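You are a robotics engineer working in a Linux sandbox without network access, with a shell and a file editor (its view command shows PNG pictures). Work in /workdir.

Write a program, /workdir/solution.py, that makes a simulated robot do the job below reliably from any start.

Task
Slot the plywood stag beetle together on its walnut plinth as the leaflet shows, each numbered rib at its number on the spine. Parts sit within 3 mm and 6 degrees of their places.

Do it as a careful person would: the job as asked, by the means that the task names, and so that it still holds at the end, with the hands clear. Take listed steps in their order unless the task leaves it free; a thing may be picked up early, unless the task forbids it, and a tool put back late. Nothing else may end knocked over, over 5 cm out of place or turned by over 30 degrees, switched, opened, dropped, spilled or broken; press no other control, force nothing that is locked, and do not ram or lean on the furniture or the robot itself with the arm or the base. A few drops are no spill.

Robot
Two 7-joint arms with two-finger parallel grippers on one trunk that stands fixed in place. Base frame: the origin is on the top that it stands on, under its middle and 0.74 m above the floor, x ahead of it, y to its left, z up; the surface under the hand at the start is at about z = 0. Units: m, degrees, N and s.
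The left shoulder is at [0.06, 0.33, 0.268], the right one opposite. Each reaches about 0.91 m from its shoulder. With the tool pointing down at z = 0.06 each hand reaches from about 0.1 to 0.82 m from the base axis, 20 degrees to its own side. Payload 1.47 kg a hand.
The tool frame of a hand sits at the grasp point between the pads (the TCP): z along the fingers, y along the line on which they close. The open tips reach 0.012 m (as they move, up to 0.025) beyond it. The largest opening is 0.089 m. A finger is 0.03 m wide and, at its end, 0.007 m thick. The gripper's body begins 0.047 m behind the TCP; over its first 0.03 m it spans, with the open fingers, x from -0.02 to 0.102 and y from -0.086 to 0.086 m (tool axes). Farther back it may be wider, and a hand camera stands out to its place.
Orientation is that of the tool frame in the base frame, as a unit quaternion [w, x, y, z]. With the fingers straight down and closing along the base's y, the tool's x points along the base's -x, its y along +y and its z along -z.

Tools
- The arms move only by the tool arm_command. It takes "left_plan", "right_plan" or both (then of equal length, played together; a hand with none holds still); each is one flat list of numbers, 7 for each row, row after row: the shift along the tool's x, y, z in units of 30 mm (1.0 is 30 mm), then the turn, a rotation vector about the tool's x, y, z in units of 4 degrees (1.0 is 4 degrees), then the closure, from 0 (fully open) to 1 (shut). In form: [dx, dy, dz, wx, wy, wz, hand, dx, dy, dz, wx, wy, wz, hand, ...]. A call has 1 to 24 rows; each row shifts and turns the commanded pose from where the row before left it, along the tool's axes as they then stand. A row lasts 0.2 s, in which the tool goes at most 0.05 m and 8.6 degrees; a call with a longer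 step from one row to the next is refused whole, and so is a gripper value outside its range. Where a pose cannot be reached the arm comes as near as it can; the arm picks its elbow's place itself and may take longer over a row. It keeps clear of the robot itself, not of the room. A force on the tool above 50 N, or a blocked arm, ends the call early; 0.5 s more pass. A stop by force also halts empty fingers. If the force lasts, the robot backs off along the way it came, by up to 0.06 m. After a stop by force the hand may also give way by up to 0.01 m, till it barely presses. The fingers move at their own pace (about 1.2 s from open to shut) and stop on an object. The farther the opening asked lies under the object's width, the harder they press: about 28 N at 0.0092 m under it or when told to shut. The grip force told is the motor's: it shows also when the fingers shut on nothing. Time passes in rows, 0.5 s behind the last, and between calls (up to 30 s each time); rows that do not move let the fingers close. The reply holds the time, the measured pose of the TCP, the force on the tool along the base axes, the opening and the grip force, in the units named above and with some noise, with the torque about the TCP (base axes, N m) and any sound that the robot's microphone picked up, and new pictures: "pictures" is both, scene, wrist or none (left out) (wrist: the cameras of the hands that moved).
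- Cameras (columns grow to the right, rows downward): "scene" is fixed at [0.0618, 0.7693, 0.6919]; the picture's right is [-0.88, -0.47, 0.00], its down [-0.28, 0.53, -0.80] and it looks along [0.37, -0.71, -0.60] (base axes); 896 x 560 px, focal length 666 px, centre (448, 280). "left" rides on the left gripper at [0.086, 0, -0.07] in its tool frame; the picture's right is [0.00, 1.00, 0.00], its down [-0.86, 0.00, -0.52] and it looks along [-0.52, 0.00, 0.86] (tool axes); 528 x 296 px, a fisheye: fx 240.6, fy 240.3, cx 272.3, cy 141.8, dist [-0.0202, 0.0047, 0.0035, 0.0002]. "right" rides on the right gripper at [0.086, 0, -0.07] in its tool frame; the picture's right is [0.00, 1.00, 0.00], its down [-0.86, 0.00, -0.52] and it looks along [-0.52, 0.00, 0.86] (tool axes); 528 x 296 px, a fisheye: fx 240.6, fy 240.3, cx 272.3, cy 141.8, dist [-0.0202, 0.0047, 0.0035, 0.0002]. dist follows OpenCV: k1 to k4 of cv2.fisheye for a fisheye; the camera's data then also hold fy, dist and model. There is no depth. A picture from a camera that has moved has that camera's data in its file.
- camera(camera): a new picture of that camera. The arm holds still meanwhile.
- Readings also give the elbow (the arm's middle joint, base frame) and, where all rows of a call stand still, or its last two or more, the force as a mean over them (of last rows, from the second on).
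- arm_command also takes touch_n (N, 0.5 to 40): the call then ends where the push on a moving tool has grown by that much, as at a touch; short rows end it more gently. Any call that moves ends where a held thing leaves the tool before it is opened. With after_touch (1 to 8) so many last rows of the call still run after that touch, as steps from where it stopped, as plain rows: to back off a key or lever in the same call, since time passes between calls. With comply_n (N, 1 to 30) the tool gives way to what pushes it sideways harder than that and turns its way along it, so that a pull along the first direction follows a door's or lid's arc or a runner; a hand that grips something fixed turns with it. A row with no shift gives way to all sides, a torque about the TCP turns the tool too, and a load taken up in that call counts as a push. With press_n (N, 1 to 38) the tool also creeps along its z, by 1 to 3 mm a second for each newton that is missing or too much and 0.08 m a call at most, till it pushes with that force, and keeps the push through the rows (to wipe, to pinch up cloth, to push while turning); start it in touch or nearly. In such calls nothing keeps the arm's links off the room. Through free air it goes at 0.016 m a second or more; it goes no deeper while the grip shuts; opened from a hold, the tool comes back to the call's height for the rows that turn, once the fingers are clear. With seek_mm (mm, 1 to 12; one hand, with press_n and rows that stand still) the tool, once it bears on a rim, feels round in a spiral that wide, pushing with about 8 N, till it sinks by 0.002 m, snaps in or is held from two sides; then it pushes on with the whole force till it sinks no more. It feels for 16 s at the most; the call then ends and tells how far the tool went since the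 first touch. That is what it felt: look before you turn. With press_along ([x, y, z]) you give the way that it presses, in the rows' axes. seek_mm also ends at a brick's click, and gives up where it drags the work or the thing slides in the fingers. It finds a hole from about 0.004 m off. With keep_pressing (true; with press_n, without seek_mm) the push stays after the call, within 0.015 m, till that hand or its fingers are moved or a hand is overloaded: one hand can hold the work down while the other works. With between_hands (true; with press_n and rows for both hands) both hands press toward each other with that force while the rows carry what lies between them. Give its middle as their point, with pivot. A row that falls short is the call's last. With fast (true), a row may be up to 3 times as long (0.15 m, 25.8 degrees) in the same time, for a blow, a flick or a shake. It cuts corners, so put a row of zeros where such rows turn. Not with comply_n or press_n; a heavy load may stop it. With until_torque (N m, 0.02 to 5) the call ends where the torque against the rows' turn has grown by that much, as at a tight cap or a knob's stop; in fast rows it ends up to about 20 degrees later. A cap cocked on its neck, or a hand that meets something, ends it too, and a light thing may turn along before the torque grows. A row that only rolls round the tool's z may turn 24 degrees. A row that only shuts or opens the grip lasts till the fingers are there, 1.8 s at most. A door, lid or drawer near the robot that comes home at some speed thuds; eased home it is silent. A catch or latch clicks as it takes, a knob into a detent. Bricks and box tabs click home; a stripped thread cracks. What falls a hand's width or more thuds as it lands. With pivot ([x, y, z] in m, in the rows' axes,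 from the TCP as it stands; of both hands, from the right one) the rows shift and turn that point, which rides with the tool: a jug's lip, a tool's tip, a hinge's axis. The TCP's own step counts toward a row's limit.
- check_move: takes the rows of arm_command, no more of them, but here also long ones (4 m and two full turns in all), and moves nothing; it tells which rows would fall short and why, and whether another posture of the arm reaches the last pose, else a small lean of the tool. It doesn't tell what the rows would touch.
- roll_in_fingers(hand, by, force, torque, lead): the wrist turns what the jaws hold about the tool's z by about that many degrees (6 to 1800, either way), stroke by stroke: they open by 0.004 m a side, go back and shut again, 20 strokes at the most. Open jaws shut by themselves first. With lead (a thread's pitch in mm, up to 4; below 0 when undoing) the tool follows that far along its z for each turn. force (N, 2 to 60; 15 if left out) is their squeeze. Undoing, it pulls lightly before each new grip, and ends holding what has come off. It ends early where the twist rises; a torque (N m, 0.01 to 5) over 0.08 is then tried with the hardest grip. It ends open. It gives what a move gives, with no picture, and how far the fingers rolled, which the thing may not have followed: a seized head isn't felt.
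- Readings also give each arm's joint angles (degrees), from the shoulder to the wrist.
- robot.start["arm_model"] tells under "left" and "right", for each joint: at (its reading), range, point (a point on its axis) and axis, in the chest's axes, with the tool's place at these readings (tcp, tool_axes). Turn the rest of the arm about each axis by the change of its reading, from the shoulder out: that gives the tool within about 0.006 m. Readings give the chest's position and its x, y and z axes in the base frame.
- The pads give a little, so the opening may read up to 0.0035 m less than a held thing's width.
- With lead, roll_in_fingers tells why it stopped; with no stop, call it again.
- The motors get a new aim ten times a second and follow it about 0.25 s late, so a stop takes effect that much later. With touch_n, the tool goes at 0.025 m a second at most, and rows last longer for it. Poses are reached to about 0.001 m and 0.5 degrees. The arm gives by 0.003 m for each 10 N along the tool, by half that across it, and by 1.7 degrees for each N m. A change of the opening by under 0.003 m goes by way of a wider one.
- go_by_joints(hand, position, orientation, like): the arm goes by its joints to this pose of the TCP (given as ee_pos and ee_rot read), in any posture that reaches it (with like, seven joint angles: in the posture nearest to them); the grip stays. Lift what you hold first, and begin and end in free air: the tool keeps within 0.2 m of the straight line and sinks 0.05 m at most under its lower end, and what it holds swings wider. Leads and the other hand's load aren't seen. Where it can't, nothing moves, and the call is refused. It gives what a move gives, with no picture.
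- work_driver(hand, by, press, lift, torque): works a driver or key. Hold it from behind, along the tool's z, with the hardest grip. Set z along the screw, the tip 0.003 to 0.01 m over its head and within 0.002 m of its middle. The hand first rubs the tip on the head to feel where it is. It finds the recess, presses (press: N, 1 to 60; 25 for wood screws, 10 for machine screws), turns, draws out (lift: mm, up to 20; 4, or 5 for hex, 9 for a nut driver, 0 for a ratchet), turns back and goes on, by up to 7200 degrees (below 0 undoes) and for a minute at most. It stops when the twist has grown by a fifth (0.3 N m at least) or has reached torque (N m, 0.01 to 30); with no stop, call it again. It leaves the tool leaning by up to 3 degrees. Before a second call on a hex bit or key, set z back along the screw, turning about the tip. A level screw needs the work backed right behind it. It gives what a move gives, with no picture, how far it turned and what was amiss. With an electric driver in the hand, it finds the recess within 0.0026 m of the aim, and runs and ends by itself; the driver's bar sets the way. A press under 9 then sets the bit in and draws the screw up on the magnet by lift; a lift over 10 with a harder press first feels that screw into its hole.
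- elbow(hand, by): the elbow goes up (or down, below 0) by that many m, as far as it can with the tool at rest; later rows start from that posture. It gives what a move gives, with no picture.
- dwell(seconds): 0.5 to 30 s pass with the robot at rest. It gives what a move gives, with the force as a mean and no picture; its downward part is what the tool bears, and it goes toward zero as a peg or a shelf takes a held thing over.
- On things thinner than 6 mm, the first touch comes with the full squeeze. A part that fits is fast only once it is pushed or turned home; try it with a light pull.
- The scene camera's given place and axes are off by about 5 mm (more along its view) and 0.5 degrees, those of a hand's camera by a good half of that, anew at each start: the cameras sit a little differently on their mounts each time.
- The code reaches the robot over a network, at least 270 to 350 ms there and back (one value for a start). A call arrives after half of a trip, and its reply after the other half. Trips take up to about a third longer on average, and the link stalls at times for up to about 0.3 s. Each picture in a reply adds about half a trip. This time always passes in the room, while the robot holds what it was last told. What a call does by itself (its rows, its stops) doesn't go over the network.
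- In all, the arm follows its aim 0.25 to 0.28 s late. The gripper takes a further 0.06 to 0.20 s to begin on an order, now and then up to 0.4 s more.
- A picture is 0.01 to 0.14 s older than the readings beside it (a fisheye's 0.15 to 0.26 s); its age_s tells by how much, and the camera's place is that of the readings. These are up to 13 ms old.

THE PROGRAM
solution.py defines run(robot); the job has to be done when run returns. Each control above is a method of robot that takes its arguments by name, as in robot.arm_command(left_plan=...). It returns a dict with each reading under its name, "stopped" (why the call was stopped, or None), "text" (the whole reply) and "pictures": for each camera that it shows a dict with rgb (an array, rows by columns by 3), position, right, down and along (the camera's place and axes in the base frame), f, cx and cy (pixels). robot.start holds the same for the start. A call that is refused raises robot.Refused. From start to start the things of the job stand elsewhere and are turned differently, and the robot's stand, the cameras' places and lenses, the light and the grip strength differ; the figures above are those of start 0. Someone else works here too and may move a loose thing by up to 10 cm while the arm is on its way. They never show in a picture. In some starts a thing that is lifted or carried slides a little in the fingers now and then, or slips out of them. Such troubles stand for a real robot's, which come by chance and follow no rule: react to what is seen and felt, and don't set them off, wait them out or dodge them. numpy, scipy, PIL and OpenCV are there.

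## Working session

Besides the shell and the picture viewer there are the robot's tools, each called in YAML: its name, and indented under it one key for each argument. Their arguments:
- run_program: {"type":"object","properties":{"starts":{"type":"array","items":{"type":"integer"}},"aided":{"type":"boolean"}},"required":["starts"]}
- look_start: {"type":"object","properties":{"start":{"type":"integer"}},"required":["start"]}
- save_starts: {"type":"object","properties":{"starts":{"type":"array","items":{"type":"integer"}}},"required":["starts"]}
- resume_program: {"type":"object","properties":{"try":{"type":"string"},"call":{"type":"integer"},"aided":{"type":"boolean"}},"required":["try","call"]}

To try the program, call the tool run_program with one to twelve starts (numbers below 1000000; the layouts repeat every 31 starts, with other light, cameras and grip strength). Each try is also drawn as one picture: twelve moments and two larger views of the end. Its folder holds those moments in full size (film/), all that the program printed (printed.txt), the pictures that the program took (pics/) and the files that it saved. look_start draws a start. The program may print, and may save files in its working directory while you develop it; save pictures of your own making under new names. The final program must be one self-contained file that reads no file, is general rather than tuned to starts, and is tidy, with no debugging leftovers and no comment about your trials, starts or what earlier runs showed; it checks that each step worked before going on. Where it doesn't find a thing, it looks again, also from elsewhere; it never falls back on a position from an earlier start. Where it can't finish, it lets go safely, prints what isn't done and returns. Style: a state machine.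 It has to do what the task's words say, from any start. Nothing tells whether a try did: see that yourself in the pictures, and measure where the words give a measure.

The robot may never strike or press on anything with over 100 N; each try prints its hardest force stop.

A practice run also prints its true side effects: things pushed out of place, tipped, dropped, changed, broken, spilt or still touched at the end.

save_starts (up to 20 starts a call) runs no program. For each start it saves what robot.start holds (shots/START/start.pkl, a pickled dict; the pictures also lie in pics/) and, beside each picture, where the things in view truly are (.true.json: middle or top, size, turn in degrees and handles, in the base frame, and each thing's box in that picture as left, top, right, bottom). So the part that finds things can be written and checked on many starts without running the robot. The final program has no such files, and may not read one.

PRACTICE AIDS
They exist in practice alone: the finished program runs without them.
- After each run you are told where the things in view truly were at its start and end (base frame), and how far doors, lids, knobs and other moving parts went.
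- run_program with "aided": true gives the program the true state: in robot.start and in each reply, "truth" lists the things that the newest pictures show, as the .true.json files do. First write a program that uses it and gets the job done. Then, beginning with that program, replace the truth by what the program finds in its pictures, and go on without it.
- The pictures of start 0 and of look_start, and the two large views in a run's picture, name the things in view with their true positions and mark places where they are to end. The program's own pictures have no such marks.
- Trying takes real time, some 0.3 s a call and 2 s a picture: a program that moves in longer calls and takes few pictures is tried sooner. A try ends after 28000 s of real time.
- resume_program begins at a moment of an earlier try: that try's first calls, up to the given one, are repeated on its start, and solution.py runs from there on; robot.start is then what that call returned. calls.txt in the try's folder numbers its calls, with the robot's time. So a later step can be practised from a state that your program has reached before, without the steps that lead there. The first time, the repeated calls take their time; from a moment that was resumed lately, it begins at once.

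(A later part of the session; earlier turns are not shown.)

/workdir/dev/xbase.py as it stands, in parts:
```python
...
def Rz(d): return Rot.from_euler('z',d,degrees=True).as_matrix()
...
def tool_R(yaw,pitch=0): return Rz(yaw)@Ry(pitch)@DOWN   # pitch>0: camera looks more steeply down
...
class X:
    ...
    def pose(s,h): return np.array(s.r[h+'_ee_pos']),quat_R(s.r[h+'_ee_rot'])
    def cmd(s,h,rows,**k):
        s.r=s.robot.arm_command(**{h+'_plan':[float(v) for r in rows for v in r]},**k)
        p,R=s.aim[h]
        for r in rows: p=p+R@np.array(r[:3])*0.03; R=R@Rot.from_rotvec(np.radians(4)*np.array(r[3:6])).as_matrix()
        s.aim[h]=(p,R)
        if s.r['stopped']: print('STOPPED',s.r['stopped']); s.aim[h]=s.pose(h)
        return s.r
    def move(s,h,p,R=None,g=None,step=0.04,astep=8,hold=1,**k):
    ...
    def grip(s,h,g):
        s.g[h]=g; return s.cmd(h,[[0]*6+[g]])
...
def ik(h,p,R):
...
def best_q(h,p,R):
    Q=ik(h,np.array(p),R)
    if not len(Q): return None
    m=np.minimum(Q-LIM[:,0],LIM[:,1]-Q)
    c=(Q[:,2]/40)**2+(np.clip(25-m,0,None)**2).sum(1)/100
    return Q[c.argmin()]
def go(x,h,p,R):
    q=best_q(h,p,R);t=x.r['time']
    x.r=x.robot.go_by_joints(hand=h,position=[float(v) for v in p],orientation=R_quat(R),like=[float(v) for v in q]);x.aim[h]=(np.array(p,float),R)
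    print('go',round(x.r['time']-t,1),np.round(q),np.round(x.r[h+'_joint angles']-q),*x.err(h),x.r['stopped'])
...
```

View /workdir/pics/a.png

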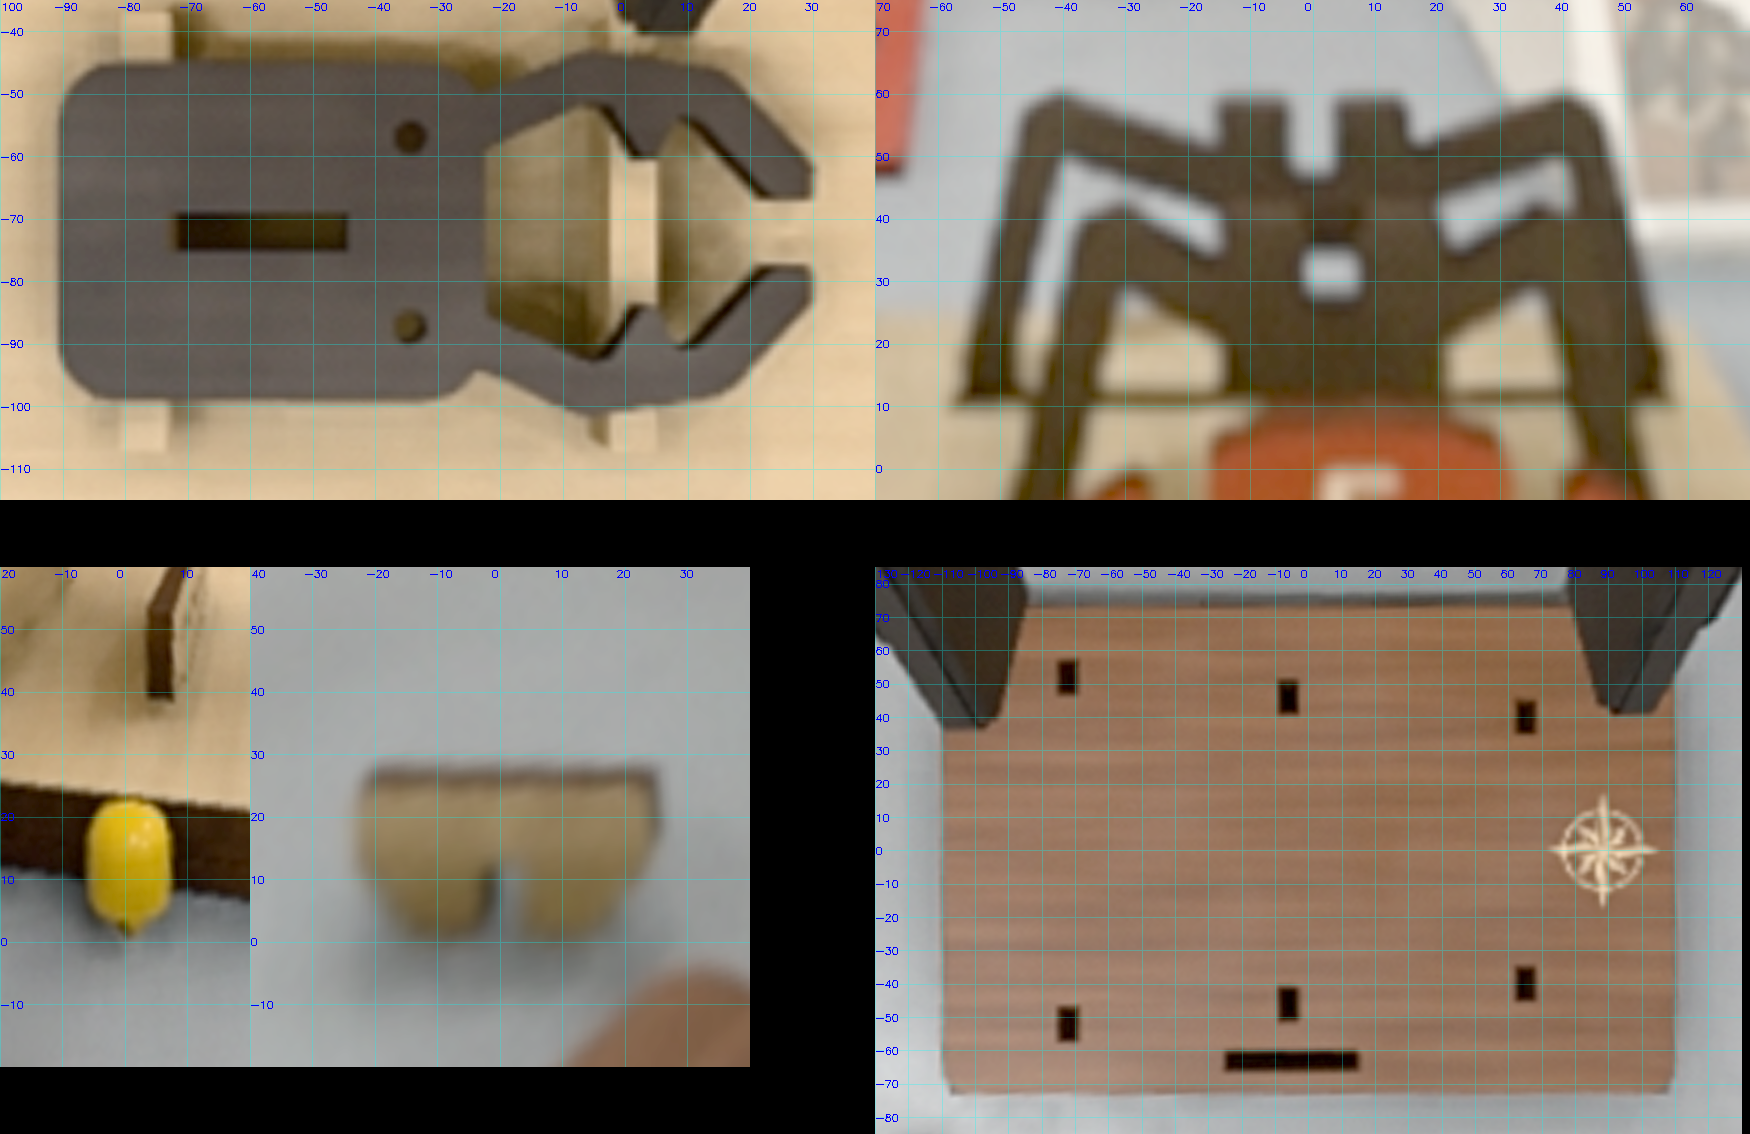

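```bash
cd /workdir
cat > dev/e6.py <<'E'
def run(robot):
    x=X(robot); t0=time.time()
    np.set_printoptions(suppress=True,linewidth=200)
    h='left'
    go(x,'right',[0.2,-0.6,0.3],tool_R(-170))
    for z in(0.08,0.125):
      for rad in(0.11,0.13,0.15,0.17,0.19):
        out=[]
        for yaw in(0,45,90,135,180):
            p=np.array([0.06,0.33,z])+Rz(-60)@[rad,0,0];R=tool_R(yaw-60);p0,R0=x.aim[h]
            r=robot.check_move(left_plan=[*map(float,R0.T@(p-p0)/0.03),*map(float,np.degrees(Rot.from_matrix(R0.T@R).as_rotvec())/4),0.8])
            t=r['text'];Q=ik(h,p,R)
            out.append(('no' if 'no clear' in t else 'other' if 'short' in t and 'posture' in t else 'ok')+':%d'%len(Q))
            if rad==0.15 and z==0.08: print(t)
        print(z,rad,out)
    x.grip(h,0.8)
    for rad in(0.19,0.17,0.15,0.13):
        p=np.array([0.06,0.33,0.11])+Rz(-60)@[rad,0,0];R=tool_R(90-60)
        try: go(x,h,p,R)
        except robot.Refused as e: print(rad,e,best_q(h,p,R))
    robot.camera(camera='scene')
    go(x,h,[0.31,-0.072,0.15],tool_R(180)); x.grip(h,0.1)
    x.move(h,[0.31,-0.072,0.045])
    def pl(): return [(t['centre'],t['yaw']) for t in robot.camera(camera='left')['truth'] if 'plinth' in t['name']]
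    for f in(8,16,30):
        x.cmd(h,[[0]*6+[0.1]]*6,press_n=f); print(x.r['left_ee_pos'],x.r['left_force'])
        x.cmd(h,[[0.1,0,0,0,0,0.3,0.1]]*10,press_n=f); print(f,x.r['left_ee_pos'],x.r['left_ee_rot'],x.r['left_force'],x.r['left_grip_width'],pl())
    x.aim[h]=x.pose(h);x.move(h,x.pose(h)[0]+[0,0,0.1])
    print(time.time()-t0)
E
cat dev/xbase.py dev/e6.py > solution.py
```

```text
(no output)
```

run_program:
  starts: [0]
  aided: true

```text
start 0: the program ran to its end; ended at 60 s after 70 calls; force stops 1, the hardest at 50 N; side effects: none; picture: runs/010_start0/film.png
truly, at the start (base frame, m): walnut plinth middle [0.31, -0.072, 0.012], turned -91.0 degrees; wide leg arch middle [0.461, 0.227, 0.036], turned -93.0 degrees; medium leg arch middle [0.471, 0.353, 0.035], turned -93.0 degrees; narrow leg arch middle [0.421, 0.229, 0.035], turned -93.0 degrees; shell rib middle [0.301, 0.361, 0.022], turned -93.0 degrees; shell rib middle [0.301, 0.235, 0.026], turned -93.0 degrees; shell rib middle [0.369, 0.358, 0.03], turned -93.0 degrees; shell rib middle [0.437, 0.355, 0.032], turned -93.0 degrees; shell rib middle [0.381, 0.231, 0.033], turned -93.0 degrees; shell rib middle [0.403, 0.356, 0.032], turned -93.0 degrees; chest rib middle [0.341, 0.233, 0.028], turned -93.0 degrees; chest rib middle [0.335, 0.359, 0.026], turned -93.0 degrees; neck piece middle [0.189, 0.055, 0.012], turned 28.0 degrees; feeler piece middle [0.261, 0.237, 0.023], turned -93.0 degrees; spine piece middle [0.465, -0.379, 0.042], turned -81.0 degrees; wing rail middle [0.411, -0.323, 0.026], turned -81.0 degrees
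truly, at the end (base frame, m): walnut plinth middle [0.31, -0.072, 0.012], turned -91.0 degrees; wide leg arch middle [0.461, 0.227, 0.036], turned -93.0 degrees; medium leg arch middle [0.471, 0.353, 0.035], turned -93.0 degrees; narrow leg arch middle [0.421, 0.229, 0.035], turned -93.0 degrees; shell rib middle [0.301, 0.361, 0.022], turned -93.0 degrees; shell rib middle [0.301, 0.235, 0.026], turned -93.0 degrees; shell rib middle [0.369, 0.358, 0.03], turned -93.0 degrees; shell rib middle [0.437, 0.355, 0.032], turned -93.0 degrees; shell rib middle [0.381, 0.231, 0.033], turned -93.0 degrees; shell rib middle [0.403, 0.356, 0.032], turned -93.0 degrees; chest rib middle [0.341, 0.233, 0.028], turned -93.0 degrees; chest rib middle [0.335, 0.359, 0.026], turned -93.0 degrees; neck piece middle [0.189, 0.055, 0.012], turned 28.0 degrees; feeler piece middle [0.261, 0.237, 0.023], turned -93.0 degrees; spine piece middle [0.465, -0.379, 0.042], turned -81.0 degrees; wing rail middle [0.411, -0.323, 0.026], turned -81.0 degrees
m and 0.0 degrees; another posture of the arm reaches the last pose)
left hand would fall short: row 1 (row 1: joint 2, 4 at its end (1 is at the shoulder); short by 0.005 m and 0.0 degrees; no clear posture reaches the last pose from here; it does with the tool turned by [4.0, 14.0, 0.0] degrees about the base axes)
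left hand would fall short: row 1 (row 1: joint 2, 4 at its end (1 is at the shoulder); short by 0.006 m and 1.0 degrees; another posture of the arm reaches the last pose)
every row is in reach
0.08 0.15 ['no:358', 'other:358', 'no:336', 'other:336', 'ok:358']
0.08 0.17 ['no:406', 'ok:384', 'ok:384', 'ok:384', 'ok:406']
0.08 0.19 ['ok:481', 'ok:459', 'ok:463', 'ok:459', 'ok:481']
0.125 0.11 ['no:381', 'no:381', 'no:359', 'no:359', 'no:381']
0.125 0.13 ['no:422', 'ok:400', 'no:400', 'ok:400', 'ok:422']
0.125 0.15 ['no:489', 'ok:467', 'no:467', 'ok:467', 'ok:489']
0.125 0.17 ['ok:557', 'ok:550', 'ok:550', 'ok:550', 'ok:572']
0.125 0.19 ['ok:554', 'ok:549', 'ok:553', 'ok:547', 'ok:569']
go 4.8 [  -4.  -25.   50.  155. -153.  -46.   53.] [-1. -1.  1.  0.  1. -0. -1.] [-0.3  0.  -0.2] [ 0.17 -0.19 -0.2 ] None
go 1.2 [   0.  -29.   44.  158. -153.  -46.   51.] [-2. -1.  1.  0.  1. -1. -2.] [-0.1 -0.2 -0.2] [ 0.2 -0.3 -0.2] None
go 7.9 [116. -32. -39. 162. 153. -47. 131.] [-5.  2.  3. -0.  3.  1. -4.] [ 0.1  0.5 -0.3] [ 0.   0.  -0.2] None
0.13 it found no way there; nothing moved [   6.60668163  -36.84718926   33.99019583  165.88348082 -153.6678234   -49.09525642   47.        ]
go 4.9 [ 59.   6.  -1. 123.   0.  51.  58.] [-1. -0.  1. -0. -0.  0.  0.] [0.1 0.2 0. ] [ 0.    0.   -0.11] None
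[0.3099, -0.0717, 0.0393] [-1.3, 1.8, 8.3]
STOPPED stopped in row 4 (left hand): the held thing left the tool; the commanded pose is now the measured one
8 [0.3155, -0.0724, 0.0399] [0.0, 1.0, -0.024, 0.0] [1.1, 1.0, 0.8] 0.0802 [([0.31, -0.072, 0.012], -91.0)]
[0.315, -0.0739, 0.0386] [-3.6, 3.3, 15.8]
16 [0.3424, -0.0802, 0.0324] [0.002, 0.991, -0.134, 0.001] [-5.2, -1.0, 10.5] 0.0841 [([0.31, -0.072, 0.012], -91.0)]
STOPPED stopped in row 6 (left hand): the held thing left the tool; the commanded pose is now the measured one
[0.3455, -0.0819, 0.0151] [-1.3, 0.5, 6.7]
STOPPED stopped in row 5 (left hand): the force on the tool passed its limit at 50 N (the readings are from after the stop); the commanded pose is now the measured one
30 [0.3536, -0.0875, 0.0094] [0.002, 0.986, -0.167, 0.01] [0.1, 2.3, 6.5] 0.0868 [([0.31, -0.072, 0.012], -91.0)]
45.67838764190674
```

```bash
cd /workdir; head -12 runs/010*/printed.txt | cut -c1-300
```

```text
go 3.8 [-63. -35.   1. 136.   0.  79. -73.] [ 3. -0. -2.  0. -1. -0.  2.] [-0.1  0.7 -0.7] [-0.12  0.1  -0.02] None
0.08 0.11 ['no:361', 'no:361', 'no:339', 'no:339', 'no:361']
0.08 0.13 ['no:373', 'other:373', 'no:351', 'other:351', 'other:373']
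left hand would fall short: row 1 (row 1: the arm would meet the robot's body; short by 0.05 m and 9.0 degrees; no clear posture reaches the last pose from here; it does with the tool turned by [8.0, 29.0, 0.0] degrees about the base axes)
left hand would fall short: row 1 (row 1: joint 2, 4 at its end (1 is at the shoulder); short by 0.005 m and 0.0 degrees; another posture of the arm reaches the last pose)
left hand would fall short: row 1 (row 1: joint 2, 4 at its end (1 is at the shoulder); short by 0.005 m and 0.0 degrees; no clear posture reaches the last pose from here; it does with the tool turned by [4.0, 14.0, 0.0] degrees about the base axes)
left hand would fall short: row 1 (row 1: joint 2, 4 at its end (1 is at the shoulder); short by 0.006 m and 1.0 degrees; another posture of the arm reaches the last pose)
every row is in reach
0.08 0.15 ['no:358', 'other:358', 'no:336', 'other:336', 'ok:358']
0.08 0.17 ['no:406', 'ok:384', 'ok:384', 'ok:384', 'ok:406']
0.08 0.19 ['ok:481', 'ok:459', 'ok:463', 'ok:459', 'ok:481']
0.125 0.11 ['no:381', 'no:381', 'no:359', 'no:359', 'no:381']
```

```bash
cd /workdir && ls -la && ls dev runs pics | head -150
```

```text
total 44
drwxr-xr-x  7 agent agent 4096 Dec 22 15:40 .
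drwxr-xr-x 22 root  root  4096 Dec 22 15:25 ..
drwxr-xr-x  2 agent agent 4096 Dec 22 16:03 dev
-rw-r--r--  1 agent agent  313 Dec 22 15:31 lib_truth.py
drwxr-xr-x  2 agent agent 4096 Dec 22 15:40 pics
drwxr-xr-x 10 agent agent 4096 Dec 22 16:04 runs
drwxr-xr-x 33 agent agent 4096 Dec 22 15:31 shots
-rw-r--r--  1 agent agent 8008 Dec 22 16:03 solution.py
drwxr-xr-x  3 agent agent 4096 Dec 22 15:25 start0
dev:
cal1.py
cal2.py
e1.py
e2.py
e3.py
e4.py
e5.py
e6.py
parts1.py
show.py
xbase.py

pics:
a.png
b.png
leaf4.png
leafA.png
leafB.png
m0.png
m12.png
m18.png
m24.png
m30.png
m6.png
tops.png

runs:
003_start4
004_start0
005_start0
006_start0
007_start0
008_start0
009_start0
010_start0
```

```bash
cd /workdir && cat dev/xbase.py && cat dev/show.py && cat lib_truth.py
```

```text
import math, time, pickle
import numpy as np, cv2
from scipy.spatial.transform import Rotation as Rot

def quat_R(q): return Rot.from_quat([q[1],q[2],q[3],q[0]]).as_matrix()
def R_quat(R):
    q=Rot.from_matrix(R).as_quat(); return [float(q[3]),float(q[0]),float(q[1]),float(q[2])]
def Rz(d): return Rot.from_euler('z',d,degrees=True).as_matrix()
def Ry(d): return Rot.from_euler('y',d,degrees=True).as_matrix()
def Rx(d): return Rot.from_euler('x',d,degrees=True).as_matrix()
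DOWN=np.diag([-1.,1,-1])
def tool_R(yaw,pitch=0): return Rz(yaw)@Ry(pitch)@DOWN   # pitch>0: camera looks more steeply down
CAM_T=np.array([0.086,0,-0.07])
CAM_R=np.array([[0,1,0],[-0.8563,0,-0.5165],[-0.5165,0,0.8563]]).T
def wrap(a): return (a+180)%360-180

class X:
    def __init__(s,robot):
        s.robot=robot; s.r=robot.start; s.g={h:float(np.clip(1-s.r[h+'_grip_width']/0.0889,0,1)) for h in('left','right')}; s.shots=[]; s.aim={h:s.pose(h) for h in('left','right')}
        for h in s.g:
            if s.r[h+'_gripper_force']>3: s.g[h]=1.0
    def pose(s,h): return np.array(s.r[h+'_ee_pos']),quat_R(s.r[h+'_ee_rot'])
    def cmd(s,h,rows,**k):
        s.r=s.robot.arm_command(**{h+'_plan':[float(v) for r in rows for v in r]},**k)
        p,R=s.aim[h]
        for r in rows: p=p+R@np.array(r[:3])*0.03; R=R@Rot.from_rotvec(np.radians(4)*np.array(r[3:6])).as_matrix()
        s.aim[h]=(p,R)
        if s.r['stopped']: print('STOPPED',s.r['stopped']); s.aim[h]=s.pose(h)
        return s.r
    def move(s,h,p,R=None,g=None,step=0.04,astep=8,hold=1,**k):
        p0,R0=s.aim[h]; p=np.array(p,float)
        if R is None: R=R0
        if g is not None: s.g[h]=g
        rv=Rot.from_matrix(R0.T@R).as_rotvec()
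        n=max(1,math.ceil(np.linalg.norm(p-p0)/step),math.ceil(np.degrees(np.linalg.norm(rv))/astep))
        rows=[];Rc=R0
        for i in range(n):
            rows.append([*(Rc.T@(p-p0)/n/0.03),*(np.degrees(rv)/n/4),s.g[h]]); Rc=Rc@Rot.from_rotvec(rv/n).as_matrix()
        rows+=[[0]*6+[s.g[h]]]*hold
        for i in range(0,len(rows),24):
            r=s.cmd(h,rows[i:i+24],**k)
            if r['stopped']: break
        p1,R1=s.pose(h)
        e=np.linalg.norm(p1-p); a=np.degrees(Rot.from_matrix(R1.T@R).magnitude())
        if e>0.004 or a>1: print('miss',h,np.round(p1-p,4),round(a,2),s.r[h+'_joint angles'])
        return r
    def err(s,h):
        p,R=s.aim[h];p1,R1=s.pose(h); return np.round((p1-p)*1000,1),np.round(np.degrees(Rot.from_matrix(R1@R.T).as_rotvec()),2)
    def grip(s,h,g):
        s.g[h]=g; return s.cmd(h,[[0]*6+[g]])
    def shot(s,h,tag=''):
        r=s.robot.camera(camera=h); p=dict(r['pictures'][h]); p['tag']=tag; p['hand']=h
        p['read']={k:v for k,v in s.r.items() if k not in('pictures','text','truth')}; p['truth']=r.get('truth')
        s.shots.append(p); return p
    def look(s,h,target,dist,yaw,pitch,tag=''):
        R=tool_R(yaw,pitch); c=np.array(target)-dist*(R@CAM_R)[:,2]
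        s.move(h,c-R@CAM_T,R,hold=2); return s.shot(h,tag)
    def save(s): pickle.dump(s.shots,open('shots.pkl','wb'))

def project(p,P):
    P=np.asarray(P,float)-p['position']; R=np.array([p['right'],p['down'],p['along']])
    c=P@R.T
    if 'dist' not in p: return np.stack([p['f']*c[...,0]/c[...,2]+p['cx'],p['f']*c[...,1]/c[...,2]+p['cy']],-1)
    r=np.hypot(c[...,0],c[...,1])+1e-12; t=np.arctan2(r,c[...,2]); k=p['dist']; t2=t*t
    d=t*(1+t2*(k[0]+t2*(k[1]+t2*(k[2]+t2*k[3]))))/r
    return np.stack([p['f']*c[...,0]*d+p['cx'],p['fy']*c[...,1]*d+p['cy']],-1)
def ray(p,uv):
    uv=np.asarray(uv,float); R=np.array([p['right'],p['down'],p['along']])
    x=(uv[...,0]-p['cx'])/p['f']; y=(uv[...,1]-p['cy'])/p.get('fy',p['f'])
    if 'dist' not in p:
        d=np.stack([x,y,np.ones_like(x)],-1); d/=np.linalg.norm(d,axis=-1,keepdims=True); return d@R
    td=np.hypot(x,y)+1e-12; t=td.copy(); k=p['dist']
    for _ in range(8):
        t2=t*t; t=td/(1+t2*(k[0]+t2*(k[1]+t2*(k[2]+t2*k[3]))))
    return np.stack([x/td*np.sin(t),y/td*np.sin(t),np.cos(t)],-1)@R
def on_z(p,uv,z):
    d=ray(p,uv); o=np.array(p['position']); return o+d*((z-o[2])/d[...,2])[...,None]

UPPER=np.array([0.0525,0,0.293]);FORE=np.array([-0.0775,0,0.3425]);HAND=np.array([-0.076,0,0.2468])
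LIM=np.array([[-175.0,175.0],[-116.0,118.0],[-175.0,175.0],[-3.0,181.0],[-175.0,175.0],[-95.0,178.0],[-175.0,175.0]])
SH={'left':np.array([0.06,0.33,0.268]),'right':np.array([0.06,-0.33,0.268])}
SG={'left':np.array([-1,1,-1,1,-1,1,-1]),'right':np.ones(7)}
def spin(a,i,j):
    a=np.radians(np.asarray(a,float));R=np.zeros(a.shape+(3,3));R[...,3-i-j,3-i-j]=1
    R[...,i,i]=R[...,j,j]=np.cos(a);R[...,j,i]=np.sin(a);R[...,i,j]=-np.sin(a);return R
def rz(a): return spin(a,0,1)
def ry(a): return spin(a,2,0)
def fk(h,q):
    q=np.asarray(q)*SG[h]
    R3=rz(q[...,0])@ry(q[...,1])@rz(q[...,2]);E=SH[h]+R3@UPPER;R4=R3@ry(q[...,3]);W=E+R4@FORE
    R6=R4@rz(q[...,4])@ry(q[...,5]);return W+R6@HAND,R6@rz(q[...,6]+180),E,W
def ik(h,p,R):
    q7=np.arange(-174,174.1,1.0);R6=R@rz(-q7-180);v=np.einsum('nji,nj->ni',R6,SH[h]-(p-R6@HAND))
    a,b=np.linalg.norm(UPPER),np.linalg.norm(FORE)
    out=[]
    with np.errstate(invalid='ignore'):
        q4=np.degrees(np.arccos(((v**2).sum(1)-a*a-b*b)/(2*a*b))+math.atan2(UPPER[0],UPPER[2])-math.atan2(FORE[0],FORE[2]))
        u=-(ry(-q4)@UPPER+FORE)
        for s in(1,-1):
            q6=np.degrees(s*np.arccos(u[:,2]/np.hypot(v[:,0],v[:,2]))-np.arctan2(v[:,0],v[:,2]))
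            w=np.einsum('nij,nj->ni',ry(q6),v);q5=np.degrees(np.arctan2(0,u[:,0])-np.arctan2(w[:,1],w[:,0]))
            R3=R6@ry(-q6)@rz(-q5)@ry(-q4)
            for t in(1,-1):
                out.append(np.c_[np.degrees([np.arctan2(t*R3[:,1,2],t*R3[:,0,2]),t*np.arccos(R3[:,2,2]),np.arctan2(t*R3[:,2,1],-t*R3[:,2,0])]).T,q4,wrap(q5),wrap(q6),q7])
        Q=np.concatenate(out)*SG[h]
        return Q[((Q>LIM[:,0])&(Q<LIM[:,1])).all(1)]
def best_q(h,p,R):
    Q=ik(h,np.array(p),R)
    if not len(Q): return None
    m=np.minimum(Q-LIM[:,0],LIM[:,1]-Q)
    c=(Q[:,2]/40)**2+(np.clip(25-m,0,None)**2).sum(1)/100
    return Q[c.argmin()]
def go(x,h,p,R):
    q=best_q(h,p,R);t=x.r['time']
    x.r=x.robot.go_by_joints(hand=h,position=[float(v) for v in p],orientation=R_quat(R),like=[float(v) for v in q]);x.aim[h]=(np.array(p,float),R)
    print('go',round(x.r['time']-t,1),np.round(q),np.round(x.r[h+'_joint angles']-q),*x.err(h),x.r['stopped'])
def goloook(x,h,target,dist,yaw,pitch):
    R=tool_R(yaw,pitch); c=np.array(target)-dist*(R@CAM_R)[:,2]; go(x,h,c-R@CAM_T,R)
import sys,pickle,numpy as np,cv2
sys.path.insert(0,'/workdir/dev')
from xbase import *
from PIL import Image
def load(run): 
    import glob
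    return pickle.load(open(glob.glob(f'/workdir/runs/{run}*/shots.pkl')[0],'rb'))
def sheet(ims,cols,name,scale=1,labels=None):
    ims=[cv2.resize(np.ascontiguousarray(i),None,fx=scale,fy=scale,interpolation=cv2.INTER_CUBIC if scale>=1 else cv2.INTER_AREA) for i in ims]
    h=max(i.shape[0] for i in ims);w=max(i.shape[1] for i in ims)
    rows=-(-len(ims)//cols);o=np.zeros((h*rows,w*cols,3),np.uint8)
    for k,i in enumerate(ims):
        if i.ndim==2: i=np.dstack([i]*3)
        if labels: cv2.putText(i,str(labels[k]),(4,14),0,0.5,(0,255,255),1)
        o[k//cols*h:k//cols*h+i.shape[0],k%cols*w:k%cols*w+i.shape[1]]=i
    Image.fromarray(o).save('/workdir/pics/'+name+'.png')
def rectify(p,o,ex,ey,xr,yr,res=0.0004,interp=cv2.INTER_CUBIC):
    xs=np.arange(xr[0],xr[1],res); ys=np.arange(yr[1],yr[0],-res)
    P=np.array(o)+xs[None,:,None]*np.array(ex)+ys[:,None,None]*np.array(ey)
    uv=project(p,P).astype(np.float32)
    return cv2.remap(p['rgb'],uv[...,0],uv[...,1],interp),xs,ys
def corrected(p,c):
    R=np.array([p['right'],p['down'],p['along']]).T; U,_,V=np.linalg.svd(R); R=U@V
    q=dict(p); q['position']=p['position']+R@c[:3]; R=R@Rot.from_rotvec(c[3:6]).as_matrix()
    q['right'],q['down'],q['along']=R.T
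    if len(c)>6: q['f']=p['f']*(1+c[6]); q['fy']=p['fy']*(1+c[7]); q['cx']=p['cx']+c[8]; q['cy']=p['cy']+c[9]; q['dist']=p['dist']+np.array([c[10],0,0,0])
    return q
CAL0={'left':np.r_[np.array([-2.5,-0.55,2.7])/1000,np.radians([-0.12,0.09,0.06])],'right':np.r_[np.array([-1.22,0.65,-6.7])/1000,np.radians([0.13,-0.12,-0.26])]}
def fix(p,cal=CAL0):
    h=p['hand'];Rc=Rot.from_matrix(np.array([p['right'],p['down'],p['along']]).T@CAM_R.T).as_matrix()
    q=dict(p);q['position']=np.array(p['read'][h+'_ee_pos'])+Rc@CAM_T
    return corrected(q,cal[h])
def grid(im,xs,ys,step=0.01,gam=0.7):
    im=(255*(im/255.)**gam).astype(np.uint8); o=im.copy(); res=xs[1]-xs[0]
    for v in np.arange(np.ceil(xs[0]/step),xs[-1]/step):
        c=int(round((v*step-xs[0])/res)); cv2.line(o,(c,0),(c,len(ys)),(0,255,255),1)
    for v in np.arange(np.ceil(ys[-1]/step),ys[0]/step):
        c=int(round((ys[0]-v*step)/res)); cv2.line(o,(0,c),(len(xs),c),(0,255,255),1)
    o=cv2.addWeighted(o,0.3,im,0.7,0)
    for v in np.arange(np.ceil(xs[0]/step),xs[-1]/step): cv2.putText(o,'%d'%round(v*step*1000),(int((v*step-xs[0])/res)-8,10),0,0.35,(0,0,255),1)
    for v in np.arange(np.ceil(ys[-1]/step),ys[0]/step): cv2.putText(o,'%d'%round(v*step*1000),(0,int((ys[0]-v*step)/res)+4),0,0.35,(0,0,255),1)
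    return o
import json,glob
def truth(s):
    out=[]
    for f in sorted(glob.glob(f'/workdir/shots/{s}/pics/*.true.json')):
        for t in json.load(open(f))['things']:
            if not any(o['name']==t['name'] and o['centre']==t['centre'] for o in out if 'centre' in o and 'centre' in t): out.append(t)
    return out
```

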